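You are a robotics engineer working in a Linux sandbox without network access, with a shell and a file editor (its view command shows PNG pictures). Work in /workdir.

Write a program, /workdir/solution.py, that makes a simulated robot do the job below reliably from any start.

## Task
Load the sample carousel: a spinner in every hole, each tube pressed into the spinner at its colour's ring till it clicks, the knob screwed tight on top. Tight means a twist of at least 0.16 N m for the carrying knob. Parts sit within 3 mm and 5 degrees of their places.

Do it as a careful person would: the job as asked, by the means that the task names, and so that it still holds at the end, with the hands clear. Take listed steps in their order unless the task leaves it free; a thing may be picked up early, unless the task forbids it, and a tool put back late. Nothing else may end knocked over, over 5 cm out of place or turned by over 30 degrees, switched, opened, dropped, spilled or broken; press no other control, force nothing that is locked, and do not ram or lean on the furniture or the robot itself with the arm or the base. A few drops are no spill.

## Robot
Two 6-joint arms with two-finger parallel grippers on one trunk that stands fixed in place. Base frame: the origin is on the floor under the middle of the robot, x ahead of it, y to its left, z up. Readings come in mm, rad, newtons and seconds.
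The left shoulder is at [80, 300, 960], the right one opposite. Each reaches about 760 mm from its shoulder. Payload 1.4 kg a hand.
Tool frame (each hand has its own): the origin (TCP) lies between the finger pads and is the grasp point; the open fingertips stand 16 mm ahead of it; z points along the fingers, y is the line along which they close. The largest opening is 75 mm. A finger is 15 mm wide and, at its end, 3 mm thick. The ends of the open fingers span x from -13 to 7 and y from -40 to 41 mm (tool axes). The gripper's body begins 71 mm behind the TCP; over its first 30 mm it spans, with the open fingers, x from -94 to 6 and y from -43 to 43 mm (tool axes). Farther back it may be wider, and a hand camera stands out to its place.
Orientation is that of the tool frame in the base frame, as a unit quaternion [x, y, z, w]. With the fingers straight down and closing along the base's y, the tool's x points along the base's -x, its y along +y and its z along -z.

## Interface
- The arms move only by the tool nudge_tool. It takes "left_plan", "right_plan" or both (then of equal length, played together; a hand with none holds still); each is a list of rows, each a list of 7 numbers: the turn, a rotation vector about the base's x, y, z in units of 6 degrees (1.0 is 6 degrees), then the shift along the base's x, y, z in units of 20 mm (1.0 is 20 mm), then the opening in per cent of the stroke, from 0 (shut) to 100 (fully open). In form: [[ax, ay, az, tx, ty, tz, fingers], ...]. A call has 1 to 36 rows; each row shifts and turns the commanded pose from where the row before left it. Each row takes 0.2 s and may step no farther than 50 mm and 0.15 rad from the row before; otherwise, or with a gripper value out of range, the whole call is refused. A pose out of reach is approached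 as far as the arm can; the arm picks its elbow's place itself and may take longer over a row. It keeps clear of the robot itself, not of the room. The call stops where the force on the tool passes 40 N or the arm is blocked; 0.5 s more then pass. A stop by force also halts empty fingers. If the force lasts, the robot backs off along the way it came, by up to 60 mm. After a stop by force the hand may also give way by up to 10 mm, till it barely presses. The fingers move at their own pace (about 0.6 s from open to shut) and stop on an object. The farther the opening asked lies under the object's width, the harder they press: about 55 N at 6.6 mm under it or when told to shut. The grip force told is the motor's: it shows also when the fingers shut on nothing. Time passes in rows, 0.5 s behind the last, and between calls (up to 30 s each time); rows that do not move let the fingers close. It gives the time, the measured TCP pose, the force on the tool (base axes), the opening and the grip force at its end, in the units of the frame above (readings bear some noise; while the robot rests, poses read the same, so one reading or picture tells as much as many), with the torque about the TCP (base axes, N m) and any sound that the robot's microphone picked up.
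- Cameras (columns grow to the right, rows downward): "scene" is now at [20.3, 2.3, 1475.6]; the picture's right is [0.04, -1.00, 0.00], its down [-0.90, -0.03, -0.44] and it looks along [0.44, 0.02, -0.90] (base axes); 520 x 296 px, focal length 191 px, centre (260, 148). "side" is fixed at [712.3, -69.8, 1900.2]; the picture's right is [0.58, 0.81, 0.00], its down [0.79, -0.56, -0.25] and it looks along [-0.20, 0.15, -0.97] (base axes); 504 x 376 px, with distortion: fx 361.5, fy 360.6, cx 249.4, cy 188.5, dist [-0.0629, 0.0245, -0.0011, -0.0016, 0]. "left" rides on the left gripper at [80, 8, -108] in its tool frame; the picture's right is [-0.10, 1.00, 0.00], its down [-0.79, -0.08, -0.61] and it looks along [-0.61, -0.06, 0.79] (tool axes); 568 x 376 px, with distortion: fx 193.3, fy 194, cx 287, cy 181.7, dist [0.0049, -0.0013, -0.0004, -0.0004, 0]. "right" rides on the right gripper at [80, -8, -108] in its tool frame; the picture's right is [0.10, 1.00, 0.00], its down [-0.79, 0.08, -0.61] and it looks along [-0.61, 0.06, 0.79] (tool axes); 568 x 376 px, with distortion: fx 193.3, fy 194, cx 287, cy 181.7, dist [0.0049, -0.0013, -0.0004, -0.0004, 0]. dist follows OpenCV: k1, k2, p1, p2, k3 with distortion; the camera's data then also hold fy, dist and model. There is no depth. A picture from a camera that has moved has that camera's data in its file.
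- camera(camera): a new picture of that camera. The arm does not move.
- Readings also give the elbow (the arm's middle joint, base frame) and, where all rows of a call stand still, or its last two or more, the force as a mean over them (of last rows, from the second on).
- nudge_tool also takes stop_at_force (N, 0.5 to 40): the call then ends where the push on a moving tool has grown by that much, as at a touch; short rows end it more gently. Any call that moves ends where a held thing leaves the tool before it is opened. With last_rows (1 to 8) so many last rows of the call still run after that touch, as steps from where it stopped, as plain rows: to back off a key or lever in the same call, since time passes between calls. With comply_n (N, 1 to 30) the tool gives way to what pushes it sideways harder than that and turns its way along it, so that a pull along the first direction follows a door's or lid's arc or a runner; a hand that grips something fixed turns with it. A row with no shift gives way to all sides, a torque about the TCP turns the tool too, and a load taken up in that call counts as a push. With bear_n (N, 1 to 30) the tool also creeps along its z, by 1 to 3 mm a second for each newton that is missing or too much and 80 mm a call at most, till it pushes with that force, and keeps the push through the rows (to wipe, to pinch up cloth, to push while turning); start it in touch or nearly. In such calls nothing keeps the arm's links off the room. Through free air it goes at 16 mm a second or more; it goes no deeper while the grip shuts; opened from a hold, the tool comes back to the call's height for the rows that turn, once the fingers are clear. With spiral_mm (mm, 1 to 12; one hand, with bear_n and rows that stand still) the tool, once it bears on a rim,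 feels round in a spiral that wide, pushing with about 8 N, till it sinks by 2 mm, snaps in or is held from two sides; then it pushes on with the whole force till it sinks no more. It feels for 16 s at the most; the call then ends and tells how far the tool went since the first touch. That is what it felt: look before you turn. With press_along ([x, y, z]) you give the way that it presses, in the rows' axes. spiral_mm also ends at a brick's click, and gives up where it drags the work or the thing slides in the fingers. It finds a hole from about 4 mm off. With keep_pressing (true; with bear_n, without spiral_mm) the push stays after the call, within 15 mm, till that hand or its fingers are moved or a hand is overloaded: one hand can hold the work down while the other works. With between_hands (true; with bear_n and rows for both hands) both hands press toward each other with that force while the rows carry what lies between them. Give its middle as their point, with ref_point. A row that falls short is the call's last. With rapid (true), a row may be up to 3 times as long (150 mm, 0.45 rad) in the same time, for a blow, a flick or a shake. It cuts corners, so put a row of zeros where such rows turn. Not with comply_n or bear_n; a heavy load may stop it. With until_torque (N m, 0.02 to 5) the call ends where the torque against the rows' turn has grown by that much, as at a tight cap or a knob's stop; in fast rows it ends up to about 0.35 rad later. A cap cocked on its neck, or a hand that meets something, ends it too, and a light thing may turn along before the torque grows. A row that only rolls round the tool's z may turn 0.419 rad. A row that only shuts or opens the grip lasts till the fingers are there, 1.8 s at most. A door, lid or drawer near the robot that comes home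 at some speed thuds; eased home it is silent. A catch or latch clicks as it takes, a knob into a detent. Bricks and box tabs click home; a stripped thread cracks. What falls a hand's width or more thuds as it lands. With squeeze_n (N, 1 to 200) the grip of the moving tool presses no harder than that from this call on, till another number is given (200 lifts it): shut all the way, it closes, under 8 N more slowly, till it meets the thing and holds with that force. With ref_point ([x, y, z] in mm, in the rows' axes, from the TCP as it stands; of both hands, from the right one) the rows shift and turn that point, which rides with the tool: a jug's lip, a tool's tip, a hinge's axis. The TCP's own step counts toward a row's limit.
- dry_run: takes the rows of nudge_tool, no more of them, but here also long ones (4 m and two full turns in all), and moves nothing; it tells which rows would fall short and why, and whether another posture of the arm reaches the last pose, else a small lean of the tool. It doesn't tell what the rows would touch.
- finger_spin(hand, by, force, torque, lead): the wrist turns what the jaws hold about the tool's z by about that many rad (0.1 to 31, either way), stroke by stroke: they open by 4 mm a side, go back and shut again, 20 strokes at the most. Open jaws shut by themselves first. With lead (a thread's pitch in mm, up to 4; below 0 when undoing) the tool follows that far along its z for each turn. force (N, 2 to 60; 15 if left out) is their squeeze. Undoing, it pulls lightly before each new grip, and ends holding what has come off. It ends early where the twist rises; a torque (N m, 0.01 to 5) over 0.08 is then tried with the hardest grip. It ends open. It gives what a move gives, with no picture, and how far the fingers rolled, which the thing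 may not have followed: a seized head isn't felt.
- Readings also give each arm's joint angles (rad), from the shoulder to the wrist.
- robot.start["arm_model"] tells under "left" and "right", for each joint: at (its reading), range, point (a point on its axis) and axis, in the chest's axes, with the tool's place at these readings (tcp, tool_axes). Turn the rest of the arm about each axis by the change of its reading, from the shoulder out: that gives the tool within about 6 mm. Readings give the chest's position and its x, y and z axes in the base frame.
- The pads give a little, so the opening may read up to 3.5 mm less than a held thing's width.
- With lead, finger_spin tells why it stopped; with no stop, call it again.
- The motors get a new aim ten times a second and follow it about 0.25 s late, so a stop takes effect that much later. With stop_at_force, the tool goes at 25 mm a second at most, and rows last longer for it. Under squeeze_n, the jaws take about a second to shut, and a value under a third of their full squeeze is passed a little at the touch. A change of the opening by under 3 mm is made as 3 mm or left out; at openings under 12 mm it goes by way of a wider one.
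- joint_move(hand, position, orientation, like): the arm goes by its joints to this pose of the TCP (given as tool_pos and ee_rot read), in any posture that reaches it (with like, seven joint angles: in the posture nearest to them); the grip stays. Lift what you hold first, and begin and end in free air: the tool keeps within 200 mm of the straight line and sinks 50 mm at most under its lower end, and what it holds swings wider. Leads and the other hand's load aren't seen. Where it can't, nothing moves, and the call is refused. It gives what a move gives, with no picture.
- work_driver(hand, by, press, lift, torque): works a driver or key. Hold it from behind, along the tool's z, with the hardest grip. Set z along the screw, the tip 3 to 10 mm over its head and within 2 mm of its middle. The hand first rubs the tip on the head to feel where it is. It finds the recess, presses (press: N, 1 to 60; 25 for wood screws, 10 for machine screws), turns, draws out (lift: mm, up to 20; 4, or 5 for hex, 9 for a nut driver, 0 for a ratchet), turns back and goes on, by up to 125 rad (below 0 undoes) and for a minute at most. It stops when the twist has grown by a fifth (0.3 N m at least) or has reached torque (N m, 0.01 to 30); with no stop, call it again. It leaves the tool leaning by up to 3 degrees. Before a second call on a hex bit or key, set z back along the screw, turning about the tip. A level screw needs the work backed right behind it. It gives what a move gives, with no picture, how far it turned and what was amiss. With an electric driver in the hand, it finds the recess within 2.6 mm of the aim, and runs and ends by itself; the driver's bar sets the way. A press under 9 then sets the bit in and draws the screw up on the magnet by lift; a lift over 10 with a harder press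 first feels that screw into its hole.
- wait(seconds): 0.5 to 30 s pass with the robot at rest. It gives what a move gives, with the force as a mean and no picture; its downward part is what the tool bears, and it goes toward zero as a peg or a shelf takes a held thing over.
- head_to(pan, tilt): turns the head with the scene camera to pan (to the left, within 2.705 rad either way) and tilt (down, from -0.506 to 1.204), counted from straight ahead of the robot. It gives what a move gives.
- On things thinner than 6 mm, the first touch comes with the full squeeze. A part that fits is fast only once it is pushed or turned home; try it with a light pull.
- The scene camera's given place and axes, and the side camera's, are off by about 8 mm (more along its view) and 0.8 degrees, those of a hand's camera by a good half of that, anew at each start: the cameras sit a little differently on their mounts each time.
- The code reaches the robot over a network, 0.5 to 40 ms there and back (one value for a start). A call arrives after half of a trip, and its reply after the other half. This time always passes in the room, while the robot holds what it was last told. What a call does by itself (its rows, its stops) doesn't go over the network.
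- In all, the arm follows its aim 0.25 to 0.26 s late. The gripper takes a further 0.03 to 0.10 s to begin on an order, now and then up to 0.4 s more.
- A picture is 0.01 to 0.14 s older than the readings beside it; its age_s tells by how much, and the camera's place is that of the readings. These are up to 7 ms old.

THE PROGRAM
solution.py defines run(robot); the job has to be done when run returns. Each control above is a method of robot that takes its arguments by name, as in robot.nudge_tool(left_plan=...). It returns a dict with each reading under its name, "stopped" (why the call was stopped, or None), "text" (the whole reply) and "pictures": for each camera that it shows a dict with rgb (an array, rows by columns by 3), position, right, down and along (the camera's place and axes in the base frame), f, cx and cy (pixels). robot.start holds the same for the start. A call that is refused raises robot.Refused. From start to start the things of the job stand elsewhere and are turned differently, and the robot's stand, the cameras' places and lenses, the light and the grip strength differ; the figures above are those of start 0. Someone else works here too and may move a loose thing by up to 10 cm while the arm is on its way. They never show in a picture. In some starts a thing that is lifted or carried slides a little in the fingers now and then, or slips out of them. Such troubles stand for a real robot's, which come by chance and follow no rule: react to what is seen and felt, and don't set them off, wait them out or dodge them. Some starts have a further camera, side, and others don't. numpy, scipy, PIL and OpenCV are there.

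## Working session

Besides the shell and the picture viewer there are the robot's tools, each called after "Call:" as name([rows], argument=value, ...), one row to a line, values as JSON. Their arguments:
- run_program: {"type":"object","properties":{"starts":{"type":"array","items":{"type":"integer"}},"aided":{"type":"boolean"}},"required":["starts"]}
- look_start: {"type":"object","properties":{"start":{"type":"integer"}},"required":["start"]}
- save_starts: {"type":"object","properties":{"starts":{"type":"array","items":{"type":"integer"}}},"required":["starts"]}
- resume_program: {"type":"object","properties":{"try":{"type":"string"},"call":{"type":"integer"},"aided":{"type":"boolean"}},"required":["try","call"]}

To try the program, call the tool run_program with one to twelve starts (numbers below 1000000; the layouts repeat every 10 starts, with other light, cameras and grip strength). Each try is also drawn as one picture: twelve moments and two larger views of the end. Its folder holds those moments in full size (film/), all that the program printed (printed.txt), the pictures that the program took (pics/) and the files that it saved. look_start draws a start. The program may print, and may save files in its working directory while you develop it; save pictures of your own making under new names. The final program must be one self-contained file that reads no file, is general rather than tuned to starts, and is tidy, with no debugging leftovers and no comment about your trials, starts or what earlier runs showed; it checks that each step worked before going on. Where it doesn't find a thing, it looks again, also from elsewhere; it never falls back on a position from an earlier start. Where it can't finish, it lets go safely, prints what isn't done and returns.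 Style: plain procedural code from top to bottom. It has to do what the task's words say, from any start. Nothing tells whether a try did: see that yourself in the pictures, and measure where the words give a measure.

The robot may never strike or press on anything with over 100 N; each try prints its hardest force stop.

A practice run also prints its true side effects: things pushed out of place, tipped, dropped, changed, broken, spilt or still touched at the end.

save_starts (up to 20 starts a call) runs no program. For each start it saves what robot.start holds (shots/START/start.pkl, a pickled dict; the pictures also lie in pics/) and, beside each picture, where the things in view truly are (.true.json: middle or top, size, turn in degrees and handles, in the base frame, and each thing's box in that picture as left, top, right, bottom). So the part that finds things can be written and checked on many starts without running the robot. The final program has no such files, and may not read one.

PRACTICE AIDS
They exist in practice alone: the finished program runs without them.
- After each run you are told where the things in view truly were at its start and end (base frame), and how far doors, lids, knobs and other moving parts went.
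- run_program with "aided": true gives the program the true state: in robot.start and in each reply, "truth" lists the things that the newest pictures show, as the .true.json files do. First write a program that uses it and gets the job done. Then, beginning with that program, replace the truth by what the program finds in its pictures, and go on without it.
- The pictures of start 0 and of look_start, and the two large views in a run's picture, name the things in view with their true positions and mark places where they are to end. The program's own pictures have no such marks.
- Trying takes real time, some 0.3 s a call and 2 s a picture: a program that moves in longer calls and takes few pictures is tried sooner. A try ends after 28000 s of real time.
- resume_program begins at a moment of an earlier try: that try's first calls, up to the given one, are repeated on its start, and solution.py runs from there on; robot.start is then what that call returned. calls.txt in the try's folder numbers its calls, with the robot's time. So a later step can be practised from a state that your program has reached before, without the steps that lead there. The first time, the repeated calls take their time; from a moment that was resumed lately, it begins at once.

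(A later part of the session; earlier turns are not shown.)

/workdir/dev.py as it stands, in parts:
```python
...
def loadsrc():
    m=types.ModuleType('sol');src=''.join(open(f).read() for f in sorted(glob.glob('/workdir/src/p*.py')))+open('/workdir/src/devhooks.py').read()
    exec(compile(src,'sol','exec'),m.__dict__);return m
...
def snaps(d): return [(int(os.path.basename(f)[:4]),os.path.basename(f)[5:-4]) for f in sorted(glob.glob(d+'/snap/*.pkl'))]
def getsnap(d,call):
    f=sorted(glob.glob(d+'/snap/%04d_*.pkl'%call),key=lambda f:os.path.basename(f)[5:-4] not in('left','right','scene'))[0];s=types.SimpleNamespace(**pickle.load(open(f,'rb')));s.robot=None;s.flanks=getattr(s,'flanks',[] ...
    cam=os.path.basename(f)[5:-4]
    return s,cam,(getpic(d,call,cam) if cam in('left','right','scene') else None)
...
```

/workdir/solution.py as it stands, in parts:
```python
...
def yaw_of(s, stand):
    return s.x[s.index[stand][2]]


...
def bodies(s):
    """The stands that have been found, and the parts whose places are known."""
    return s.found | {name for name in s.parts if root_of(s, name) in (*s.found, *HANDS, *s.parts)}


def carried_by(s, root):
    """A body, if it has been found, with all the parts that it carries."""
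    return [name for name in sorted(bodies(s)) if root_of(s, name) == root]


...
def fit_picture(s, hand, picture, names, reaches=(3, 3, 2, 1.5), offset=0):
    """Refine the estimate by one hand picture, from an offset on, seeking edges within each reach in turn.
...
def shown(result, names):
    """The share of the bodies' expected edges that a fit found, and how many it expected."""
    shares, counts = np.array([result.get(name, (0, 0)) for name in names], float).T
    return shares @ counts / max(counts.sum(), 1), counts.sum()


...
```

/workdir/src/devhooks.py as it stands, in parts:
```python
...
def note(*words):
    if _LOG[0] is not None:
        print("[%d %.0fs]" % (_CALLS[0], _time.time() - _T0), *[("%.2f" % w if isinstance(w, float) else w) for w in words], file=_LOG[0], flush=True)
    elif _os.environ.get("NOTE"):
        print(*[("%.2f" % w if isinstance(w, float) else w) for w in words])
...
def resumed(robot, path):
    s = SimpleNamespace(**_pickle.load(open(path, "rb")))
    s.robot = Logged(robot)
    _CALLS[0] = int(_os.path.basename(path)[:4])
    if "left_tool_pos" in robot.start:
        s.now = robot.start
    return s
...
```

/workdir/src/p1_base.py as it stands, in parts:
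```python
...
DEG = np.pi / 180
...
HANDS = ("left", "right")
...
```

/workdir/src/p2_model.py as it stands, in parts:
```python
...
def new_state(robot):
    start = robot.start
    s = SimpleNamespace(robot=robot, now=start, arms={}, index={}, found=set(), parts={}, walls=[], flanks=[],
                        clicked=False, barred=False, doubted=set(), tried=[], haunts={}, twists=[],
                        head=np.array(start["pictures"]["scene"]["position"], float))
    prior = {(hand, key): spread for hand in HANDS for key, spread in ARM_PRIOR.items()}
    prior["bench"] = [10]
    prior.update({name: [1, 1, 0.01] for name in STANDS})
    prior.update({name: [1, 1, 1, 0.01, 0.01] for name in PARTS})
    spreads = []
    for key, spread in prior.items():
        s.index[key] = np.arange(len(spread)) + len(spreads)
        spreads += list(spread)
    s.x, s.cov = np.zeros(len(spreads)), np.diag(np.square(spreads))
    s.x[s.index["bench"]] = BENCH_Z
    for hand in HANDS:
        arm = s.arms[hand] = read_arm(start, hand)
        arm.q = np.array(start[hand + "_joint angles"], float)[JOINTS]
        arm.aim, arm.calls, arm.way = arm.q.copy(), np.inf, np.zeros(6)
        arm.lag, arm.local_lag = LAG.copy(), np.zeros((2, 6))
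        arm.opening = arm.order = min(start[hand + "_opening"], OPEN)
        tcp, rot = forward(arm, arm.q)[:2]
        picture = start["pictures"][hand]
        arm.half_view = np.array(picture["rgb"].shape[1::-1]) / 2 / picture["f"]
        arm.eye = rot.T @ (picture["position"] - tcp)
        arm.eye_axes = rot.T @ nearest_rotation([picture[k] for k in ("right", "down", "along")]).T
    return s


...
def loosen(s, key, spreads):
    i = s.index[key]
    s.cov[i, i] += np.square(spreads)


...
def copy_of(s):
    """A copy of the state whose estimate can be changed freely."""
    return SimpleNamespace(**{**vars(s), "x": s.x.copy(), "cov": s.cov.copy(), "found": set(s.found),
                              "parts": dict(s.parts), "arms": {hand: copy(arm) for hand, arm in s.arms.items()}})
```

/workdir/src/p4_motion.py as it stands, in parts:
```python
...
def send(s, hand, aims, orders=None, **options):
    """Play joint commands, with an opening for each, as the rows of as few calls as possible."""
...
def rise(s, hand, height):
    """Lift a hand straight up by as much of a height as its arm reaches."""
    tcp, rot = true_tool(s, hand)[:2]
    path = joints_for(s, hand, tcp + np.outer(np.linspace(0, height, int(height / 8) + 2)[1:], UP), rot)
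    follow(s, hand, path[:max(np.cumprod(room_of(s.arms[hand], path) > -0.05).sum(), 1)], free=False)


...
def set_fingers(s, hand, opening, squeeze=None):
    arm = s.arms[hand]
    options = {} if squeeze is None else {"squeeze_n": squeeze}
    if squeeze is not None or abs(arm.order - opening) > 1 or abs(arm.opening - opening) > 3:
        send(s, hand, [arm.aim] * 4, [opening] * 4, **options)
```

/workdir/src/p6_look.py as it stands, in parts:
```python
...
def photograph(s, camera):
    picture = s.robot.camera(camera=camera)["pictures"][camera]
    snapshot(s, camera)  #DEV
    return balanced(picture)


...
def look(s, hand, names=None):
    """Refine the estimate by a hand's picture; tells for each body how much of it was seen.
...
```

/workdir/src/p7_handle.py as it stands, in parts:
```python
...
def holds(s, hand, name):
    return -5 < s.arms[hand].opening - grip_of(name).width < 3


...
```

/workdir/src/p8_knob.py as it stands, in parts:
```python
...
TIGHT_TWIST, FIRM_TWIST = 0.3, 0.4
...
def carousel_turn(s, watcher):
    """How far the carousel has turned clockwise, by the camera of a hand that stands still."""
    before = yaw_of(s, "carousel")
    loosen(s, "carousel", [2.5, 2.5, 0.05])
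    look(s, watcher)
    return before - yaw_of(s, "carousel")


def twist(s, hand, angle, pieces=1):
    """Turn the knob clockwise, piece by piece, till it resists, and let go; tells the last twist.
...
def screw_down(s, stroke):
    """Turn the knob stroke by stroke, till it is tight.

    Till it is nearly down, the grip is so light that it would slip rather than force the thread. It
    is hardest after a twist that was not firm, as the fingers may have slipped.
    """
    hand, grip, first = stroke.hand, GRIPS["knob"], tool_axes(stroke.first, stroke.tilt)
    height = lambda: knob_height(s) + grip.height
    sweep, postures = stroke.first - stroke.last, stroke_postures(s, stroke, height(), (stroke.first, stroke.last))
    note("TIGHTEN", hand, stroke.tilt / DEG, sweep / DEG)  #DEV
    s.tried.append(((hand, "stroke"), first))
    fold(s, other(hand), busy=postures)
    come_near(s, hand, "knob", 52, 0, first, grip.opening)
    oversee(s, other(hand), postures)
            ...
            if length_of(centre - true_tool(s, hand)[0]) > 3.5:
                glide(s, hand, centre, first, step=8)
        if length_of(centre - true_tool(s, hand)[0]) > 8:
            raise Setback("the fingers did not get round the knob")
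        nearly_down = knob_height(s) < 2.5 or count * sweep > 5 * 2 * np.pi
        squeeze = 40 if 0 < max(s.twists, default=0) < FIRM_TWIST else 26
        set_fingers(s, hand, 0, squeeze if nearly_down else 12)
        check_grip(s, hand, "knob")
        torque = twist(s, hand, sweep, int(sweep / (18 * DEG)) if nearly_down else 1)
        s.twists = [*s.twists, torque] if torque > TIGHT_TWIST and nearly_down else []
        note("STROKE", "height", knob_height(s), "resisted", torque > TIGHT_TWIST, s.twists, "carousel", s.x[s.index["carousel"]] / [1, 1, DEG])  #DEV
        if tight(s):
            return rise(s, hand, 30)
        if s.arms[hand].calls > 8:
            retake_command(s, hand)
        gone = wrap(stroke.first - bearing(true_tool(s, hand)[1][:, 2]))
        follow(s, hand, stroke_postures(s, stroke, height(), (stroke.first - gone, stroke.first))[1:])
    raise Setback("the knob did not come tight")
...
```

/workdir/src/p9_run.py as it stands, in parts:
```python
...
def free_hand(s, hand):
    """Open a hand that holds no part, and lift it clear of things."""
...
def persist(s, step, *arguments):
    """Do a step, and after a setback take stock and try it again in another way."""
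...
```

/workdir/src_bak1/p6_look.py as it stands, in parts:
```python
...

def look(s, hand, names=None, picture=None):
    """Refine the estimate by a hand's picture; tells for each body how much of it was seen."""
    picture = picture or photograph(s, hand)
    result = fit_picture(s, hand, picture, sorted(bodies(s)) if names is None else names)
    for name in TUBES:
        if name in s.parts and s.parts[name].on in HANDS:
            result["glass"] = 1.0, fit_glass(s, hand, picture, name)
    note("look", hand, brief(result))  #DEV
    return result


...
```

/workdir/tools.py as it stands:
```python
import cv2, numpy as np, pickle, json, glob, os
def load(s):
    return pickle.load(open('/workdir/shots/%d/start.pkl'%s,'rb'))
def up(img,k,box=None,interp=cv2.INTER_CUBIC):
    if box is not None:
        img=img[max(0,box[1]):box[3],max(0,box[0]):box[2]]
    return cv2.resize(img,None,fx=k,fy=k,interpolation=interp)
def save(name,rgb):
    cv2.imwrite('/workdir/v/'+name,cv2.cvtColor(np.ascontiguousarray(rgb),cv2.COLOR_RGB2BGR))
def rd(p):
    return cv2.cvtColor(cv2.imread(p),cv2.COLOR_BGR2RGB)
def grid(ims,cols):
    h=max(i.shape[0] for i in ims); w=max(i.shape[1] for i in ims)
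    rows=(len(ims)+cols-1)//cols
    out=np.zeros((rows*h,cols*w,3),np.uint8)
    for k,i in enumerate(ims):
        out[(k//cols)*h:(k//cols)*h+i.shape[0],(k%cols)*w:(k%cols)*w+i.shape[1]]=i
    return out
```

```bash
cd /workdir; cat dev.py; sed -n 1294,1378p solution.py; sed -n 2381,2408p solution.py; ls runs/037_start120 | head -30; cat runs/038_start136/pics/1100_right.json | head -c 900
```

```text
import sys,types,pickle,time,copy
from tools import *
np.set_printoptions(precision=2,suppress=True,linewidth=200)
def loadsrc():
    m=types.ModuleType('sol');src=''.join(open(f).read() for f in sorted(glob.glob('/workdir/src/p*.py')))+open('/workdir/src/devhooks.py').read()
    exec(compile(src,'sol','exec'),m.__dict__);return m
def overlay(rgb,shown,k=3,box=None,gam=.7,text=''):
    im=up((255*np.clip(rgb/255.,0,1)**gam).astype('u1'),k).copy()
    if shown is not None:
        e,rest,ok=shown
        for u,o in zip(e.pixels,ok):
            cv2.circle(im,tuple(np.round((u*k+(k-1)/2)*16).astype(int)),12,(0,255,0) if o else (255,0,255),-1,cv2.LINE_AA,4)
    im=im[::-1,::-1]
    if box is not None: im=im[max(0,box[1])*k:box[3]*k,max(0,box[0])*k:box[2]*k]
    im=np.ascontiguousarray(im);cv2.putText(im,text,(5,20),0,0.6,(255,255,0),2)
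    return im
def wire(M,s,hand,pic,names,k=8,centre=None,half=(40,40),gam=.6,text=''):
    """zoomed crop with the model's edges as dots"""
    known={};lens=M.hand_lens(s,hand,pic,known)
    e=M.joined(M.outline(s,M.draw_scene(s,known),lens,names,known,spacing=1.2),M.finger_outline(s,hand,lens,known) if hand in names else None)
    u=M.project(lens,np.array(centre)[None])[0].round().astype(int)
    x0,y0=max(u[0]-half[0],0),max(u[1]-half[1],0)
    im=up((255*np.clip(pic['rgb']/255.,0,1)**gam).astype('u1'),k,(x0,y0,u[0]+half[0],u[1]+half[1])).copy()
    if e is not None:
        for p in M.project(lens,e.points): cv2.circle(im,tuple(np.round(((p-[x0,y0])*k+(k-1)/2)*16).astype(int)),16,(255,0,0),-1,cv2.LINE_AA,4)
    im=np.ascontiguousarray(im[::-1,::-1]);cv2.putText(im,text,(5,20),0,0.6,(255,255,0),2)
    return im

def rundir(n,start=None):
    return sorted(glob.glob('/workdir/runs/%03d_start%s'%(n,'*' if start is None else start)))[0]
def getpic(d,call,cam):
    S=[c for c,t in snaps(d) if t==cam];F=sorted((f for f in glob.glob(d+'/pics/*_%s.json'%cam) if not os.path.basename(f).startswith('000')),key=lambda f:int(os.path.basename(f).split('_')[0]))
    f=F[S.index(call)-len(S)]
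    j=json.load(open(f));rgb=rd(f[:-4]+'png').astype(np.float32);j['raw']=rgb;j['rgb']=rgb*np.float32([.95,1,.965])/np.median((rgb+1)/(rgb[...,1:2]+1),axis=(0,1));return j
def snaps(d): return [(int(os.path.basename(f)[:4]),os.path.basename(f)[5:-4]) for f in sorted(glob.glob(d+'/snap/*.pkl'))]
def getsnap(d,call):
    f=sorted(glob.glob(d+'/snap/%04d_*.pkl'%call),key=lambda f:os.path.basename(f)[5:-4] not in('left','right','scene'))[0];s=types.SimpleNamespace(**pickle.load(open(f,'rb')));s.robot=None;s.flanks=getattr(s,'flanks',[]);s.barred=False
    cam=os.path.basename(f)[5:-4]
    return s,cam,(getpic(d,call,cam) if cam in('left','right','scene') else None)
def getcalls(d):
    out=[];f=open(d+'/calls.pkl','rb')
    while True:
        try: out.append(pickle.load(f))
        except EOFError: return out
def nearest_yaw(s, name, yaw):
    """Of the turns at which a body's shape looks as it does at yaw, the one nearest to its estimate."""
    period, known = len(SOUGHT[kind_of(name)][2]) * 9 * DEG, yaw_of(s, name) if name in STANDS else 0
    return known + (yaw - known + period / 2) % period - period / 2


def adopt(s, hand, picture, name, place):
    """Move the estimate so that a body lies where a search of a hand's picture found it."""
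    height, radius, yaws = SOUGHT[kind_of(name)]
    origin, yaw = point_on(s, name), nearest_yaw(s, name, place[3])
    marks = np.repeat(level(np.arange(4) * np.pi / 2) * radius * (len(yaws) > 1) + height * UP, 2, 0)
    seen = project(hand_lens(s, hand, picture), [*place[1:3], origin[2]] + marks @ turn(yaw * UP).T)
    mean, firmness = s.x.copy(), np.linalg.inv(s.cov)
    for _ in range(3):
        known = {}
        lens = hand_lens(s, hand, picture, known)
        origin, rot, _ = pose(s, name, known)
        edges = SimpleNamespace(points=origin + marks @ rot.T, across=np.tile(lens.axes.T[:2], (4, 1)),
                                tangents=np.tile(lens.axes.T[1::-1], (4, 1)),
                                owners=np.array([name] * 8), guess=np.zeros(8))
        linearise(lens, edges)
        offsets = ((seen - edges.pixels) * edges.normals).sum(1)
        information, _ = solve_edges(s, mean, firmness, body_maps(s, hand, lens, [name], known), edges,
                                     offsets, np.full(8, 0.1), [1e4])
    s.cov = np.linalg.inv(information)


def recognise(s, hand, picture, name):
    """Search a hand's picture for a body near its estimate, and keep the find if its edges fit.

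    The fit begins from several pitches of the camera, as a single view tells that poorly.
    """
    names, lens = carried_by(s, name), hand_lens(s, hand, picture)
    pitch = unit(np.cross(lens.axes[:, 2], UP)) @ lens.twist[:3]
    for place in search(s, lens, picture, name, point_on(s, name), 140)[:3]:
        found, fits = copy_of(s), []
        adopt(found, hand, picture, name, place)
        for spreads in (0, -2.5, 2.5):
            trial, offset = copy_of(found), spreads * found.cov @ pitch / np.sqrt(pitch @ found.cov @ pitch)
            fits.append((*shown(fit_picture(trial, hand, picture, names, (6, 4, 3, 2, 1.5), offset), names), trial))
        share, count, trial = max(fits, key=lambda fit: fit[0])
        if share > (0.5 if place[0] > 0.3 else 0.7) and count > 20:
            s.x, s.cov = trial.x, trial.cov
            return True
    return False


def top_points(s, name):
    height, radius, _ = SOUGHT[kind_of(name)]
    origin, rot, _ = pose(s, name)
    points = level(np.arange(8) * np.pi / 4) * radius * [1, 1 if name == "carousel" else 0.5, 0] + (height + 8) * UP
    if name == "tube rack":
        points = np.vstack([points, 0.7 * points * [1, 1, 0] + (RACK_FLOOR + COLLAR_TOP) * UP])
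    return origin + points @ rot.T


def inspect(s, hand, name, earlier):
    """Look at a body from above, from a side not among the earlier ones; gives the picture if it is there."""
    sights = top_points(s, name)
    earlier.append(take_view(s, hand, sights.mean(0), sights, [270, 320, 380, 450, 550], [48, 38, 28, 18],
                             earlier, ignore=carried_by(s, name)))
    picture = photograph(s, hand)
    return picture if recognise(s, hand, picture, name) else None


def in_sight(s, name):
    """Whether either hand's camera shows a part where it is thought to be."""
    seen = [shown(look(s, hand), [name]) for hand in HANDS]
    return any(share > 0.4 and share * count > 14 for share, count in seen)


def seen_from_around(s, name):
    """Whether a part shows where it is thought to be, from where the cameras are or from two more sides."""
    earlier = []
    while not in_sight(s, name):
        if len(earlier) == 2:
            return False
        top = point_on(s, name, max(high for _, high, _ in CYLINDERS_FOR_CLEARANCE[kind_of(name)]) - 15)
        hand = nearer_hand(s, top)
        fold(s, other(hand))
        earlier.append(take_view(s, hand, top, top + np.outer([-12, 0, 12], UP), [190, 225, 270, 320, 390],
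                                 [22, 14, 30, 38, 46], earlier, ignore=[name]))
    return True


def recover(s):
    """Get the hands free and apart, and find again what has been moved or has got away.

    A part that lies in the fingers so that it can hardly be set in is put back, to be taken anew.
    """
    for hand in HANDS:
        free_hand(s, hand)
    for hand in sorted(HANDS, key=lambda hand: len(carried_by(s, hand))):
        if arm_gap(s, hand, s.arms[hand].q)[0] < 0:
            fold(s, hand)
    if s.barred:
        with suppress(Setback):
            fold_both(s)
        s.barred = False
    s.parts = {name: part for name, part in s.parts.items() if not (part.fallen and name in s.doubted)}
    s.doubted &= bodies(s)
    for name in sorted(s.doubted):
        find_again(s, name)
    for name, (place, _) in sorted(s.haunts.items()):
        if name not in s.parts:
            find_lost(s, name)
        if lies(s, name) and all(plan_transfer(s, hand, name, place).cost > 12 for hand in HANDS):
            take_anyhow(s, name)
    for hand in HANDS:
        if any(plan_transfer(s, hand, name, s.haunts[name][0]).cost > 6 for name in carried_by(s, hand)):
            put_back(s, hand)


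calls.pkl
calls.txt
film
film.png
log.txt
pics
printed.txt
snap
solution.py
{"position": [323.1, -224.0, 1101.7], "right": [-0.6571, 0.7517, -0.0558], "down": [-0.0954, -0.0095, 0.9954], "along": [0.7477, 0.6594, 0.0779], "f": 193.3, "cx": 287.0, "cy": 181.7, "fy": 194.0, "dist": [0.0049, -0.0013, -0.0004, -0.0004, 0], "model": "radial", "age_s": 0.123}
```

```bash
cd /workdir; cat > jump.py <<'E'
from dev import *
import re
M=loadsrc();M.note=lambda *a,**k:None
for d in sorted(glob.glob('runs/037_*')):
    calls=[int(m[1]) for m in (re.match(r'\[(\d+) .*\] piece',l) for l in open(d+'/log.txt')) if m]
    S=dict(snaps(d));c=max(k for k in S if k<=calls[-4] and S[k] in('left','right'))
    out=[]
    for jump in (0,5,10,15,20,27):
        s,cam,pic=getsnap(d,c)
        M.photograph=lambda s,h:pic
        s.x[s.index['carousel'][2]]+=jump*M.DEG
        t=M.carousel_turn(s,cam)
        out.append('%d:%.1f%s'%(jump,t/M.DEG,'D' if 'carousel' in s.doubted else ''))
    print(d[9:],c,*out,flush=True)
E
cat src/devhooks.py | head -50; timeout 550 python jump.py 2>&1 | tail -20
```

```text
import sys as _sys, pickle as _pickle, time as _time, os as _os, traceback as _tb
np.set_printoptions(precision=2, suppress=True, linewidth=250)
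_T0 = _time.time()
_CALLS = [0]
_LOG = [None]
def note(*words):
    if _LOG[0] is not None:
        print("[%d %.0fs]" % (_CALLS[0], _time.time() - _T0), *[("%.2f" % w if isinstance(w, float) else w) for w in words], file=_LOG[0], flush=True)
    elif _os.environ.get("NOTE"):
        print(*[("%.2f" % w if isinstance(w, float) else w) for w in words])
def brief(result):
    return " ".join("%s:%.2f/%d" % (str(k).replace(" tube", "T").replace("spinner ", "S"), *v) for k, v in result.items() if v[1] >= 8)
def snapshot(s, tag):
    if _LOG[0] is None:
        return
    d = {k: v for k, v in vars(s).items() if k not in ("robot", "shown")}
    d["now"] = {k: v for k, v in s.now.items() if k != "pictures"}
    _os.makedirs("snap", exist_ok=True)
    _pickle.dump(d, open("snap/%04d_%s.pkl" % (_CALLS[0], tag), "wb"))
class Logged:
    def __init__(self, robot):
        self.r = robot
        self.start, self.Refused = robot.start, robot.Refused
        _LOG[0] = open("log.txt", "w")
        self.f = open("calls.pkl", "wb")
    def __getattr__(self, name):
        def call(**kw):
            o = getattr(self.r, name)(**kw)
            _CALLS[0] += 1
            _pickle.dump((_CALLS[0], name, kw, {k: v for k, v in o.items() if k != "pictures"}), self.f); self.f.flush()
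            known = ("clock", "left_", "right_", "left joints", "right joints", "chest", "head pan")
            extra = [l for l in o.get("text", "").split("\n") if l.strip() and not l.startswith(known)]
            if name != "camera" and (extra or o.get("stopped")):
                note("TEXT", name, o.get("stopped"), extra)
            return o
        return call
def resumed(robot, path):
    s = SimpleNamespace(**_pickle.load(open(path, "rb")))
    s.robot = Logged(robot)
    _CALLS[0] = int(_os.path.basename(path)[:4])
    if "left_tool_pos" in robot.start:
        s.now = robot.start
    return s
def truth(s, cam, *names):
    o = s.robot.camera(camera=cam); snapshot(s, cam)
    for t in (o.get("truth") or []):
        if any(n in t["name"] for n in names):
            note("TRUE", {k: v for k, v in t.items() if k not in ("box", "size")})
start100 1120 0:0.3 5:5.3 10:10.2 15:7.0 20:0.0D 27:0.0D
start104 1063 0:-0.0 5:5.0 10:9.4 15:0.0D 20:0.0D 27:0.0D
start108 999 0:-0.0 5:4.9 10:9.8 15:2.4 20:0.0D 27:0.0D
start109 908 0:0.0 5:5.0 10:9.6 15:-0.0D 20:-0.0D 27:-0.0D
start110 1017 0:0.0 5:5.0 10:10.0 15:0.0D 20:0.0D 27:0.0D
start112 1002 0:-0.1 5:4.9 10:9.8 15:6.4 20:0.0D 27:1.3
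start113 1012 0:-0.0 5:5.0 10:9.9 15:-0.0D 20:-0.0D 27:-0.0D
start114 1015 0:-0.0 5:5.0 10:0.0D 15:0.0D 20:0.0D 27:0.0D
start117 1020 0:0.0 5:5.0 10:10.0 15:0.0D 20:0.0D 27:0.0D
start118 1014 0:0.0 5:5.0 10:9.9 15:0.0D 20:0.0D 27:0.0D
start119 895 0:0.0 5:5.0 10:9.9 15:-0.0D 20:-0.0D 27:1.0
start120 1017 0:0.0 5:5.0 10:10.0 15:7.4 20:0.0D 27:0.0D
```

```bash
cd /workdir; sed -n 415,421p solution.py; sed -n 1,100p src/p8_knob.py | grep -n "" | sed -n 34,68p | cut -c1-140; cat > jump2.py <<'E'
from dev import *
import re
M=loadsrc();M.note=lambda *a,**k:None
for d in sorted(glob.glob('runs/037_*')):
    calls=[int(m[1]) for m in (re.match(r'\[(\d+) .*\] piece',l) for l in open(d+'/log.txt')) if m]
    S=dict(snaps(d));out=[];t0=time.time()
    for idx,jumps in ((0,(0,)),(-4,(-12,-7,0,7,12,15,20)),(-1,(0,))):
      c=max(k for k in S if k<=calls[idx] and S[k] in('left','right'))
      for jump in jumps:
        s,cam,pic=getsnap(d,c)
        s.x[s.index['carousel'][2]]+=jump*M.DEG;b=M.yaw_of(s,'carousel')
        names=M.carried_by(s,'carousel')
        sh,n=M.shown(M.fit_picture(s,cam,pic,sorted(M.bodies(s))),names)
        out.append('%d:%.0f/%.2f'%(jump,(b-M.yaw_of(s,'carousel'))/M.DEG,sh)+('(%d)'%n if jump==0 else ''))
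      out.append('|')
    print(d[14:],*out,'%.1fs'%((time.time()-t0)/9),flush=True)
E
timeout 550 python jump2.py 2>&1 | tail -20
```

```text
def copy_of(s):
    """A copy of the state whose estimate can be changed freely."""
    return SimpleNamespace(**{**vars(s), "x": s.x.copy(), "cov": s.cov.copy(), "found": set(s.found),
                              "parts": dict(s.parts), "arms": {hand: copy(arm) for hand, arm in s.arms.items()}})


# ---------------------------------------------------------------- cameras
34:
35:
36:def carousel_turn(s, watcher):
37:    """How far the carousel has turned clockwise, by the camera of a hand that stands still."""
38:    before = yaw_of(s, "carousel")
39:    loosen(s, "carousel", [2.5, 2.5, 0.05])
40:    look(s, watcher)
41:    return before - yaw_of(s, "carousel")
42:
43:
44:def twist(s, hand, angle, pieces=1):
45:    """Turn the knob clockwise, piece by piece, till it resists, and let go; tells the last twist.
46:
47:    A knob that takes the carousel along with it is as firm as it can be turned, whatever twist is read.
48:    """
49:    arm, stud = s.arms[hand], point_on(s, "carousel", STUD_Z)
50:    tcp, rot = true_tool(s, hand)[:2]
51:    shares = np.linspace(0, 1, pieces * (int(angle / pieces / (7 * DEG)) + 1) + 1)[1:]
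52:    turns, dragged = turn(np.outer(-shares * angle, UP)), 0
53:    for path in np.split(joints_for(s, hand, stud + turns @ (tcp - stud) - np.outer(shares, UP), turns @ rot), pieces):
54:        follow(s, hand, path[:max(np.cumprod(room_of(arm, path) > -0.05).sum(), 1)], free=False, ease=0, learn=False)
55:        torque = s.now[hand + "_wrist_torque"][2]
56:        dragged += carousel_turn(s, other(hand))
57:        note("piece", s.now[hand + "_wrist_torque"], "F", s.now[hand + "_ft_force"], "dragged", dragged / DEG, s.x[s.index["carousel"]][:
58:        if dragged > 2.5 * DEG:
59:            torque = max(torque, FIRM_TWIST)
60:        if torque > TIGHT_TWIST:
61:            break
62:    send(s, hand, [arm.q + lag_at(arm, arm.q).mean(0)] * 2)
63:    set_fingers(s, hand, GRIPS["knob"].opening)
64:    return torque
65:
66:
67:def knob_height(s):
68:    return (point_on(s, "knob") - point_on(s, "carousel", POST_Z))[2]
100 0:-0/0.67(410) | -12:-11/0.66 -7:-7/0.65 0:0/0.65(692) 7:7/0.65 12:6/0.34 15:7/0.29 20:5/0.21 | 0:0/0.63(695) | 0.2s
104 0:-0/0.76(734) | -12:-7/0.27 -7:-7/0.78 0:-0/0.79(688) 7:7/0.79 12:3/0.25 15:1/0.21 20:1/0.17 | 0:5/0.75(677) | 0.2s
108 0:-0/0.76(459) | -12:-3/0.26 -7:-7/0.76 0:-0/0.75(693) 7:7/0.75 12:7/0.36 15:3/0.26 20:2/0.19 | 0:5/0.72(710) | 0.2s
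109 0:0/0.84(409) | -12:-7/0.35 -7:-7/0.82 0:0/0.82(785) 7:7/0.82 12:5/0.29 15:5/0.27 20:3/0.17 | 0:7/0.76(800) | 0.3s
110 0:-0/0.73(362) | -12:-9/0.54 -7:-7/0.77 0:0/0.77(687) 7:7/0.77 12:12/0.74 15:5/0.23 20:-3/0.24 | 0:5/0.71(699) | 0.2s
112 0:0/0.68(361) | -12:-12/0.76 -7:-7/0.75 0:-0/0.75(695) 7:7/0.75 12:11/0.70 15:2/0.18 20:-1/0.22 | 0:3/0.72(706) | 0.3s
113 0:-0/0.77(735) | -12:-3/0.25 -7:-7/0.80 0:0/0.81(702) 7:3/0.31 12:3/0.25 15:1/0.22 20:4/0.17 | 0:1/0.74(684) | 0.3s
114 0:0/0.66(404) | -12:-7/0.30 -7:-7/0.74 0:0/0.74(690) 7:7/0.74 12:6/0.31 15:2/0.15 20:1/0.12 | 0:3/0.70(683) | 0.4s
117 0:0/0.69(363) | -12:-11/0.66 -7:-7/0.73 0:0/0.73(691) 7:7/0.73 12:12/0.69 15:2/0.18 20:-2/0.20 | 0:1/0.69(695) | 0.3s
118 0:-0/0.77(731) | -12:-10/0.51 -7:-7/0.75 0:0/0.76(718) 7:7/0.76 12:7/0.40 15:4/0.23 20:-0/0.21 | 0:4/0.73(722) | 0.3s
119 0:0/0.83(465) | -12:-6/0.31 -7:-7/0.81 0:-0/0.81(761) 7:7/0.81 12:2/0.26 15:0/0.16 20:2/0.20 | 0:7/0.78(776) | 0.4s
120 0:-0/0.74(359) | -12:-7/0.37 -7:-7/0.74 0:0/0.73(682) 7:7/0.74 12:10/0.57 15:9/0.33 20:-2/0.13 | 0:3/0.68(700) | 0.4s
```

```bash
cd /workdir; sed -n 957,1047p solution.py; sed -n 1088,1104p solution.py; grep -n "def look" -A12 src/p*.py | cut -c1-160; sed -n 1,22p build.py
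```

```text
def spaced(arm, a, b):
    """Postures that lead from a to b in steps short enough for the rows of a call."""
    tcp, rot = forward(arm, np.array([a, b]))[:2]
    count = int(max(length_of(tcp[1] - tcp[0]) / 45, length_of(turn_between(*rot)) / 0.135)) + 1
    stops = np.linspace(a, b, count + 1)
    return [b] if count == 1 else [q for pair in zip(stops, stops[1:]) for q in spaced(arm, *pair)]


def send(s, hand, aims, orders=None, **options):
    """Play joint commands, with an opening for each, as the rows of as few calls as possible."""
    arm = s.arms[hand]
    orders = [arm.order] * len(aims) if orders is None else orders
    path, openings = [arm.aim], []
    for aim, order in zip(aims, orders):
        steps = spaced(arm, path[-1], aim)
        path += steps
        openings += [np.clip(order / OPEN * 100, 0, 100)] * len(steps)
    tcp, rot = forward(arm, np.array(path))[:2]
    rows = np.column_stack([turn_between(rot[:-1], rot[1:]) / (6 * DEG), np.diff(tcp, axis=0) / 20,
                            openings]).round(6)
    arm.aim, arm.order = path[-1], orders[-1]
    for part in np.array_split(rows, -(-len(rows) // 36)):
        try:
            reply = s.robot.nudge_tool(**{hand + "_plan": part.tolist()}, **options)
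        except s.robot.Refused as refusal:
            retake_command(s, hand)
            raise Setback(f"a move of the {hand} arm was refused: {refusal}") from None
        take_readings(s, reply)
        arm.calls += 1
        if reply["stopped"] or "out of reach" in reply["text"]:
            retake_command(s, hand)
            if reply["stopped"] or "meet the other arm" in reply["text"]:
                raise Setback(f"the {hand} arm stopped: {reply['stopped'] or 'the other arm was in its way'}")
            return


def retake_command(s, hand):
    """Set an arm's command anew, to where the arm is: stops shift it, and the rows' errors add up."""
    arm = s.arms[hand]
    arm.aim = np.clip(arm.q + lag_at(arm, arm.q).mean(0), arm.low - 0.05, arm.high - 0.02)
    tcp, rot = forward(arm, arm.aim)[:2]
    try:
        take_readings(s, s.robot.joint_move(hand=hand, position=tcp.tolist(), like=np.insert(arm.aim, 2, 0).tolist(),
                                            orientation=Rotation.from_matrix(rot).as_quat().tolist()))
        arm.calls = 0
    except s.robot.Refused:
        arm.calls = np.inf


def lag_at(arm, q):
    """How far each joint's command has to run ahead of it, down and up its range, in a posture."""
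    reach = length_of((forward(arm, q)[0] - arm.points[0])[:2])
    return arm.lag + LAG_GROWTH * (reach / 400 - 1.05) + arm.local_lag * np.exp(-(effort(arm.q, q) / 150) ** 2)


def commands_along(arm, path):
    """Commands that lead the joints along a path, each running ahead of its joint by the friction."""
    aims, lag, at, way = [], arm.aim - arm.q, arm.q, np.zeros(6, int)
    for q in path:
        way = np.where(np.abs(q - at) > 0.04 * DEG, np.sign(q - at), way).astype(int)
        lag = np.where(way != 0, lag_at(arm, q)[(way + 1) // 2, range(6)], lag)
        at = np.where(np.abs(q - at) > 0.04 * DEG, q, at)
        aims.append(at + lag)
    return np.array(aims), way


def follow(s, hand, path, free=True, ease=0.8, learn=True):
    """Move along a path of postures, and at its end ease the commands' lead by a share.

    What the joints fall short by corrects the friction that is reckoned with nearby, and in free
    air also everywhere. A move through free air backs off if it ends in a touch.
    """
    arm, start = s.arms[hand], s.arms[hand].q
    aims, way = commands_along(arm, path)
    taken_up = start + 0.85 * (aims[0] - path[0]) + 0.15 * (arm.aim - start)
    rest = np.where(way != 0, (1 - ease) * aims[-1] + ease * (path[-1] + lag_at(arm, path[-1]).mean(0)), aims[-1])
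    arm.local_lag = arm.local_lag * np.exp(-(effort(start, path[-1]) / 150) ** 2)
    send(s, hand, [taken_up, *aims, *[aims[-1]] * 3, rest])
    miss = length_of(forward(arm, arm.q)[0] - forward(arm, path[-1])[0])
    if free and (length_of(s.now[hand + "_ft_force"]) > 14 or miss > 28):
        back = np.vstack([start, path[:effort(arm.q, path).argmin()]])[::-1]
        send(s, hand, back[:np.argmax(np.r_[effort(arm.q, back) > 50, True]) + 1])
        raise Setback(f"the {hand} hand met something")
    if learn and 0 < arm.calls < np.inf:
        side, short = ((way + 1) // 2, range(6)), np.clip(path[-1] - arm.q, -DEG, DEG) * (way != 0)
        arm.local_lag[side] = np.clip(arm.local_lag[side] + short * [0.2, 0.55, 0.3, 0.3, 0.2, 0.2], -DEG, DEG)
        if free and arm.q[2] > 52 * DEG:
            arm.lag[side] += 0.25 * short
            arm.lag = np.clip(arm.lag, LAG - 0.6 * np.abs(LAG), LAG + 0.6 * np.abs(LAG))


def set_fingers(s, hand, opening, squeeze=None):
    arm = s.arms[hand]
    options = {} if squeeze is None else {"squeeze_n": squeeze}
    if squeeze is not None or abs(arm.order - opening) > 1 or abs(arm.opening - opening) > 3:
        send(s, hand, [arm.aim] * 4, [opening] * 4, **options)


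# ---------------------------------------------------------------- searching a picture

CELL = 4.0
# The height of the plane in which a body is sought, its radius, and the turns that are tried.
SOUGHT = {"carousel": (PLATE_Z, 104, np.arange(0, 360, 9) * DEG),
          "spinner rack": (55, 112, np.arange(0, 180, 9) * DEG),
          "tube rack": (60, 106, np.arange(0, 180, 9) * DEG),
          "knob": (22, 24, [0.0])}


src/p6_look.py:32:def look(s, hand, names=None):
src/p6_look.py-33-    """Refine the estimate by a hand's picture; tells for each body how much of it was seen.
src/p6_look.py-34-
src/p6_look.py-35-    A stand, or a part on the bench, that fails to show where it should is left out, and doubted
src/p6_look.py-36-    unless it is an empty rack.
src/p6_look.py-37-    """
src/p6_look.py-38-    picture, names = photograph(s, hand), sorted(bodies(s)) if names is None else names
src/p6_look.py-39-    before = s.x.copy(), s.cov.copy()
src/p6_look.py-40-    result = fit_picture(s, hand, picture, names)
src/p6_look.py-41-    roots = {root: shown(result, carried_by(s, root)) for root in {root_of(s, n) for n in names} - set(HANDS)}
src/p6_look.py-42-    missing = {root for root in roots if absent(s, result, root)}
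src/p6_look.py-43-    s.doubted |= {root for root in missing if root not in BLOCKS or carried_by(s, root) != [root]}
src/p6_look.py-44-    s.doubted -= {root for root, (share, count) in roots.items() if share > 0.5 and count > 45}
"""build.py final | build.py <devscript.py>"""
import sys,glob
src=''.join(open(f).read() for f in sorted(glob.glob('/workdir/src/p*.py')))
if sys.argv[1]=='final':
    src=''.join(l for l in src.splitlines(True) if not l.rstrip().endswith('#DEV'))
else:
    src+=open('/workdir/src/devhooks.py').read()
    if sys.argv[1]!='dev': src+='\n\n'+open(sys.argv[1]).read()
src=src.replace('import cv2\n','import cv2\n',1)
compile(src,'solution.py','exec')
open('/workdir/solution.py','w').write(src);print(len(src.splitlines()),'lines')
```

```bash
cd /workdir; cp -r src src_bak10; cat > ed40.py <<'E'
import glob
def sub(a,b):
    fs=[f for f in glob.glob('src/p*.py') if a in open(f).read()]
    assert len(fs)==1 and open(fs[0]).read().count(a)==1,(a,fs)
    t=open(fs[0]).read().replace(a,b);open(fs[0],'w').write(t)
sub('def look(s, hand, names=None):','def look(s, hand, names=None, picture=None):')
sub('picture, names = photograph(s, hand), sorted(bodies(s)) if names is None else names','picture, names = picture or photograph(s, hand), sorted(bodies(s)) if names is None else names')
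sub('''    """How far the carousel has turned clockwise, by the camera of a hand that stands still."""
    before = yaw_of(s, "carousel")
    loosen(s, "carousel", [2.5, 2.5, 0.05])
    look(s, watcher)
''','''    """How far the carousel has turned clockwise, by the camera of a hand that stands still.

    As a fit reaches only some degrees, it begins from ever wider turns till one of them holds.
    """
    before, names, i = yaw_of(s, "carousel"), carried_by(s, "carousel"), s.index["carousel"]
    picture = photograph(s, watcher)
    loosen(s, "carousel", [2.5, 2.5, 0.05])
    for guess in np.arange(0, 30, 7) * DEG:
        trial = copy_of(s)
        trial.x[i[2]] -= guess
        share, count = shown(fit_picture(trial, watcher, picture, names), names)
        if share > 0.5 and count > 45:
            s.x[i] = trial.x[i]
            break
    look(s, watcher, picture=picture)
''')
sub('''        if torque > TIGHT_TWIST:
            break
    send(''','''        if torque > TIGHT_TWIST or "carousel" in s.doubted:
            break
    s.dragged += dragged
    send(''')
sub('haunts={}, twists=[],','haunts={}, twists=[], dragged=0,')
sub('''    is hardest after a twist that was not firm, as the fingers may have slipped.
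''','''    is hardest after a twist that was not firm, as the fingers may have slipped. Once the carousel has
    been dragged round much, the knob is tried in shorter pieces.
''')
sub('''        torque = twist(s, hand, sweep, int(sweep / (18 * DEG)) if nearly_down else 1)
''','''        piece = 7 * DEG if s.dragged > 10 * DEG else 18 * DEG
        torque = twist(s, hand, sweep, max(int(sweep / piece), 1) if nearly_down else 1)
''')
E
python ed40.py; timeout 500 python jump.py 2>&1 | tail -13; grep -l "resumed(" *.py | head; 
```

```text
start100 1120 0:0.3 5:5.3 10:10.3 15:15.3 20:20.3 27:27.3
start104 1063 0:-0.0 5:5.0 10:10.0 15:15.0 20:20.0 27:27.0
start108 999 0:-0.0 5:5.0 10:10.0 15:15.0 20:20.0 27:27.0
start109 908 0:0.0 5:5.0 10:10.0 15:15.0 20:20.0 27:27.0
start110 1017 0:0.0 5:5.0 10:10.0 15:15.0 20:20.0 27:27.0
start112 1002 0:-0.1 5:4.9 10:9.9 15:14.9 20:19.9 27:26.9
start113 1012 0:0.0 5:5.0 10:10.0 15:15.0 20:20.0 27:27.0
start114 1015 0:-0.0 5:5.0 10:10.0 15:15.0 20:20.0 27:27.0
start117 1020 0:0.0 5:5.0 10:10.0 15:15.0 20:20.0 27:27.0
start118 1014 0:0.0 5:5.0 10:10.0 15:15.0 20:20.0 27:27.0
start119 895 0:-0.0 5:5.0 10:10.0 15:15.0 20:20.0 27:27.0
start120 1017 0:0.0 5:5.0 10:10.0 15:15.0 20:20.0 27:27.0
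x4.py
x5.py
x6.py
x8.py
```

```bash
cd /workdir; f=$(grep -l "resumed(" *.py | grep -v solution | xargs ls -t | head -1); echo $f; cat $f; for n in 109 112 118 119; do grep -E "STROKE|TIGHTEN" runs/037_start$n/log.txt | tail -5 | cut -c1-110; done; ls runs/037_start109/snap | tail -42 | tr '\n' ' '
```

```text
x8.py
def run(robot):
    s = resumed(robot, "/workdir/runs/018_start6/snap/0193_stroke.pkl")
    try:
        name = "knob"; hand = "left"; arm = s.arms[hand]
        stroke = widest_stroke(s, hand, TILTS[::2])
        centre = lambda: point_on(s, "carousel", (point_on(s, name, 24) - point_on(s, "carousel"))[2])
        def ramp(angle, n, tag):
            tcp, rot = true_tool(s, hand)[:2]
            stud = point_on(s, "carousel", STUD_Z)
            turns = turn(np.outer(np.linspace(0, angle, n + 1)[1:], UP))
            path = joints_for(s, hand, stud + turns @ (tcp - stud), turns @ rot)
            aims, way = commands_along(arm, path)
            b0 = bearing(rot[:, 2])
            for k, aim in enumerate(aims):
                send(s, hand, [aim] * 3)
                T, F = np.array(s.now[hand + "_wrist_torque"]), np.array(s.now[hand + "_ft_force"])
                p = true_tool(s, hand)[0]
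                note("RAMP", tag, k, "cmd %.1f" % (angle * (k + 1) / n / DEG), "az %.1f" % ((bearing(true_tool(s, hand)[1][:, 2]) - b0) / DEG), "T", T, "Tz@stud %.3f" % (T + np.cross(p - stud, F) / 1000)[2], "F", F, arm.opening, s.now[hand + "_grip_force"], "lead", (arm.aim - arm.q) / DEG, "off", p - centre())
                if abs(T[2]) > 0.6: break
        for squeeze, angle in ((None, -30), (10, -30), (22, -30), (40, -30), (40, 45)):
            glide(s, hand, centre(), tool_axes(stroke.first - 40 * DEG, stroke.tilt), step=8)
            glide(s, hand, centre(), tool_axes(stroke.first - 40 * DEG, stroke.tilt), step=8)
            loosen(s, name, [0.1, 0.1, 0.5, 0.002, 0.002]); loosen(s, "carousel", [0.3, 0.3, 0.01]); look(s, hand)
            note("KNOB", point_on(s, name) - point_on(s, "carousel", POST_Z), s.x[s.index["carousel"]] / [1, 1, DEG])
            if squeeze: set_fingers(s, hand, 0, squeeze)
            ramp(angle * DEG, 10, squeeze)
            set_fingers(s, hand, 56)
            snapshot(s, "ramp")
    except Setback as e:
        print("SETBACK", e); note(_tb.format_exc())
[853 2999s] STROKE height 2.41 resisted False [] carousel [369.43 429.82 199.18]
[874 3065s] STROKE height 1.98 resisted False [] carousel [369.23 429.52 199.19]
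[895 3157s] STROKE height 1.50 resisted False [] carousel [369.1  429.29 199.22]
[914 3231s] STROKE height 1.09 resisted True [0.36] carousel [368.99 429.11 199.22]
[923 3257s] STROKE height 0.70 resisted True [0.36, 0.61] carousel [363.76 427.49 192.03]
[968 3353s] STROKE height 1.16 resisted False [] carousel [613.26  34.87 161.26]
[987 3433s] STROKE height 0.86 resisted False [] carousel [612.93  35.21 161.29]
[1006 3511s] STROKE height 0.43 resisted False [] carousel [612.77  35.42 161.28]
[1015 3541s] STROKE height 0.05 resisted True [0.4] carousel [607.14  32.43 155.36]
[1023 3566s] STROKE height -0.13 resisted True [0.4, 0.44] carousel [604.59  31.26 152.64]
[974 3354s] STROKE height 1.54 resisted False [] carousel [587.43  62.3  157.81]
[995 3447s] STROKE height 1.14 resisted False [] carousel [587.31  62.02 157.78]
[1018 3536s] STROKE height 0.77 resisted False [] carousel [587.2   61.82 157.75]
[1028 3566s] STROKE height 0.29 resisted True [0.43] carousel [587.13  61.79 157.77]
[1036 3591s] STROKE height 0.22 resisted True [0.43, 0.4] carousel [582.98  60.73 154.25]
[840 2892s] STROKE height 2.38 resisted False [] carousel [367.98 430.45 199.45]
[861 2955s] STROKE height 1.86 resisted False [] carousel [367.84 430.01 199.44]
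[882 3025s] STROKE height 1.36 resisted False [] carousel [368.34 431.44 199.49]
[901 3107s] STROKE height 1.08 resisted True [0.35] carousel [368.15 431.01 199.51]
[910 3140s] STROKE height 0.62 resisted True [0.35, 0.74] carousel [364.31 428.42 192.11]
0830_right.pkl 0835_right.pkl 0836_left.pkl 0839_right.pkl 0841_right.pkl 0843_right.pkl 0845_right.pkl 0847_right.pkl 0849_right.pkl 0851_right.pkl 0856_right.pkl 0857_left.pkl 0860_right.pkl 0862_right.pkl 0864_right.pkl 0866_right.pkl 0868_right.pkl 0870_right.pkl 0872_right.pkl 0877_right.pkl 0878_left.pkl 0881_right.pkl 0883_right.pkl 0885_right.pkl 0887_right.pkl 0889_right.pkl 0891_right.pkl 0893_right.pkl 0898_right.pkl 0899_left.pkl 0902_right.pkl 0904_right.pkl 0906_right.pkl 0908_right.pkl 0910_right.pkl 0912_right.pkl 0917_right.pkl 0918_left.pkl 0921_right.pkl 0925_left.pkl 0926_done.pkl 0926_right.pkl 
```

```bash
cd /workdir; cat > x40.py <<'E'
_twist = twist
def twist(s, hand, angle, pieces=1):
    if s.dragged < 10 * DEG and pieces > 1:
        set_fingers(s, hand, 0, 45)
        pieces = max(int(angle / (27 * DEG)), 1)
    note("PIECES", pieces, angle / DEG, "so far", s.dragged / DEG)
    return _twist(s, hand, angle, pieces)
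def run(robot):
    s = resumed(robot, "/workdir/runs/037_start109/snap/0917_right.pkl")
    s.dragged, s.twists = 0, []
    try:
        rise(s, "left", 30)
        persist(s, tighten_knob)
        note("DONE", s.twists, s.dragged / DEG)
        for hand in HANDS:
            free_hand(s, hand); persist(s, fold, hand)
    except Setback as e:
        note(_tb.format_exc())
    print("".join(l[:120].rstrip() + "\n" for l in open("log.txt") if any(w in l for w in ("piece", "PIECES", "STROKE", "DONE", "etback", "SETBACK"))))
E
python build.py x40.py; sed -n 915,919p runs/037_start109/calls.txt
```

```text
2606 lines
915 1828.9 s joint_move
916 1833.6 s nudge_tool
917 1833.6 s camera
918 1833.9 s camera
919 1836.2 s nudge_tool
```

Call:
resume_program(try="037_start109", call=917)

```text
start 109: the program ran to its end; ended at 1892 s after 30 calls; force stops 0; side effects: none; picture: runs/039_start109/film.png
truly, at the start (base frame, mm): sample carousel middle [364.0, 433.0, 839.0], turned -48.0 degrees; carousel spinner middle [216.0, 563.0, 783.0], turned 31.0 degrees; carousel spinner middle [190.0, 606.0, 783.0], turned 56.0 degrees; carousel spinner middle [164.0, 649.0, 783.0], turned 81.0 degrees; carousel spinner middle [138.0, 692.0, 783.0], turned 106.0 degrees; carousel spinner middle [262.0, 591.0, 783.0], turned 131.0 degrees; carousel spinner middle [236.0, 634.0, 783.0], turned 156.0 degrees; carousel spinner middle [211.0, 677.0, 783.0], turned -179.0 degrees; carousel spinner middle [185.0, 720.0, 783.0], turned -154.0 degrees; red-capped tube middle [496.0, 159.0, 836.0], turned 22.0 degrees; blue-capped tube middle [429.0, 184.0, 836.0], turned 22.0 degrees; yellow-capped tube middle [460.0, 251.0, 836.0], turned 22.0 degrees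; green-capped tube middle [465.0, 92.0, 836.0], turned 22.0 degrees; white-capped tube middle [410.0, 231.0, 836.0], turned 22.0 degrees; purple-capped tube middle [477.0, 205.0, 836.0], turned 22.0 degrees; orange-capped tube middle [446.0, 138.0, 836.0], turned 22.0 degrees
truly, at the end (base frame, mm): sample carousel middle [351.0, 440.0, 839.0], turned -67.0 degrees; carousel spinner middle [402.0, 492.0, 861.0], turned 19.0 degrees; carousel spinner middle [423.0, 441.0, 861.0], turned -23.0 degrees; carousel spinner middle [402.0, 390.0, 861.0], turned -25.0 degrees; carousel spinner middle [351.0, 368.0, 861.0], turned 20.0 degrees; carousel spinner middle [351.0, 512.0, 861.0], turned 92.0 degrees; carousel spinner middle [300.0, 491.0, 861.0], turned 89.0 degrees; carousel spinner middle [279.0, 439.0, 861.0], turned 108.0 degrees; carousel spinner middle [300.0, 389.0, 861.0], turned 124.0 degrees; red-capped tube middle [279.0, 439.0, 847.0], turned 45.0 degrees; blue-capped tube middle [300.0, 491.0, 847.0], turned 55.0 degrees; yellow-capped tube middle [351.0, 512.0, 847.0], turned 43.0 degrees; green-capped tube middle [402.0, 492.0, 847.0], turned 79.0 degrees; white-capped tube middle [423.0, 441.0, 847.0], turned 36.0 degrees; purple-capped tube middle [402.0, 390.0, 847.0], turned 18.0 degrees; orange-capped tube middle [351.0, 368.0, 847.0], turned 37.0 degrees
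[929 2420s] PIECES 4 132.00 so far 0.00
[931 2432s] piece [-0.37, -0.44, 0.49] F [-3.3, -2.9, 3.7] dragged 19.61 [358.26 437.43] open 34.60 short [ 9.71 -5.05 -
[933 2439s] STROKE height 0.62 resisted True [0.49] carousel [358.26 437.43 179.67]
[938 2450s] PIECES 18 132.00 so far 19.61
[940 2457s] piece [0.0, -0.15, 0.64] F [1.0, -2.7, 0.9] dragged -0.07 [356.88 437.99] open 34.60 short [ 0.35 -2.21 -0.2
[942 2463s] STROKE height 0.72 resisted True [0.49, 0.64] carousel [356.88 437.99 179.58]
[945 2468s] DONE [0.49, 0.64] 19.54
```

```bash
cd /workdir; python build.py final; python unused.py; awk 'length>120' solution.py | wc -l; grep -c "DEV\|note(" solution.py; diff solution_final_v1.py solution.py; cp solution.py solution_final_v2.py
```

```text
2488 lines
unused attrs []
0
0
254c254
<                         clicked=False, barred=False, doubted=set(), tried=[], haunts={}, twists=[],
---
>                         clicked=False, barred=False, doubted=set(), tried=[], haunts={}, twists=[], dragged=0,
1205c1205
< def look(s, hand, names=None):
---
> def look(s, hand, names=None, picture=None):
1211c1211
<     picture, names = photograph(s, hand), sorted(bodies(s)) if names is None else names
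---
>     picture, names = picture or photograph(s, hand), sorted(bodies(s)) if names is None else names
2056,2057c2056,2061
<     """How far the carousel has turned clockwise, by the camera of a hand that stands still."""
<     before = yaw_of(s, "carousel")
---
>     """How far the carousel has turned clockwise, by the camera of a hand that stands still.
> 
>     As a fit reaches only some degrees, it begins from ever wider turns till one of them holds.
>     """
>     before, names, i = yaw_of(s, "carousel"), carried_by(s, "carousel"), s.index["carousel"]
>     picture = photograph(s, watcher)
2059c2063,2070
<     look(s, watcher)
---
>     for guess in np.arange(0, 30, 7) * DEG:
>         trial = copy_of(s)
>         trial.x[i[2]] -= guess
>         share, count = shown(fit_picture(trial, watcher, picture, names), names)
>         if share > 0.5 and count > 45:
>             s.x[i] = trial.x[i]
>             break
>     look(s, watcher, picture=picture)
2078c2089
<         if torque > TIGHT_TWIST:
---
>         if torque > TIGHT_TWIST or "carousel" in s.doubted:
2079a2091
>     s.dragged += dragged
2124c2136,2137
<     is hardest after a twist that was not firm, as the fingers may have slipped.
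---
>     is hardest after a twist that was not firm, as the fingers may have slipped. Once the carousel has
>     been dragged round much, the knob is tried in shorter pieces.
2147c2160,2161
<         torque = twist(s, hand, sweep, int(sweep / (18 * DEG)) if nearly_down else 1)
---
>         piece = 7 * DEG if s.dragged > 10 * DEG else 18 * DEG
>         torque = twist(s, hand, sweep, max(int(sweep / piece), 1) if nearly_down else 1)
```

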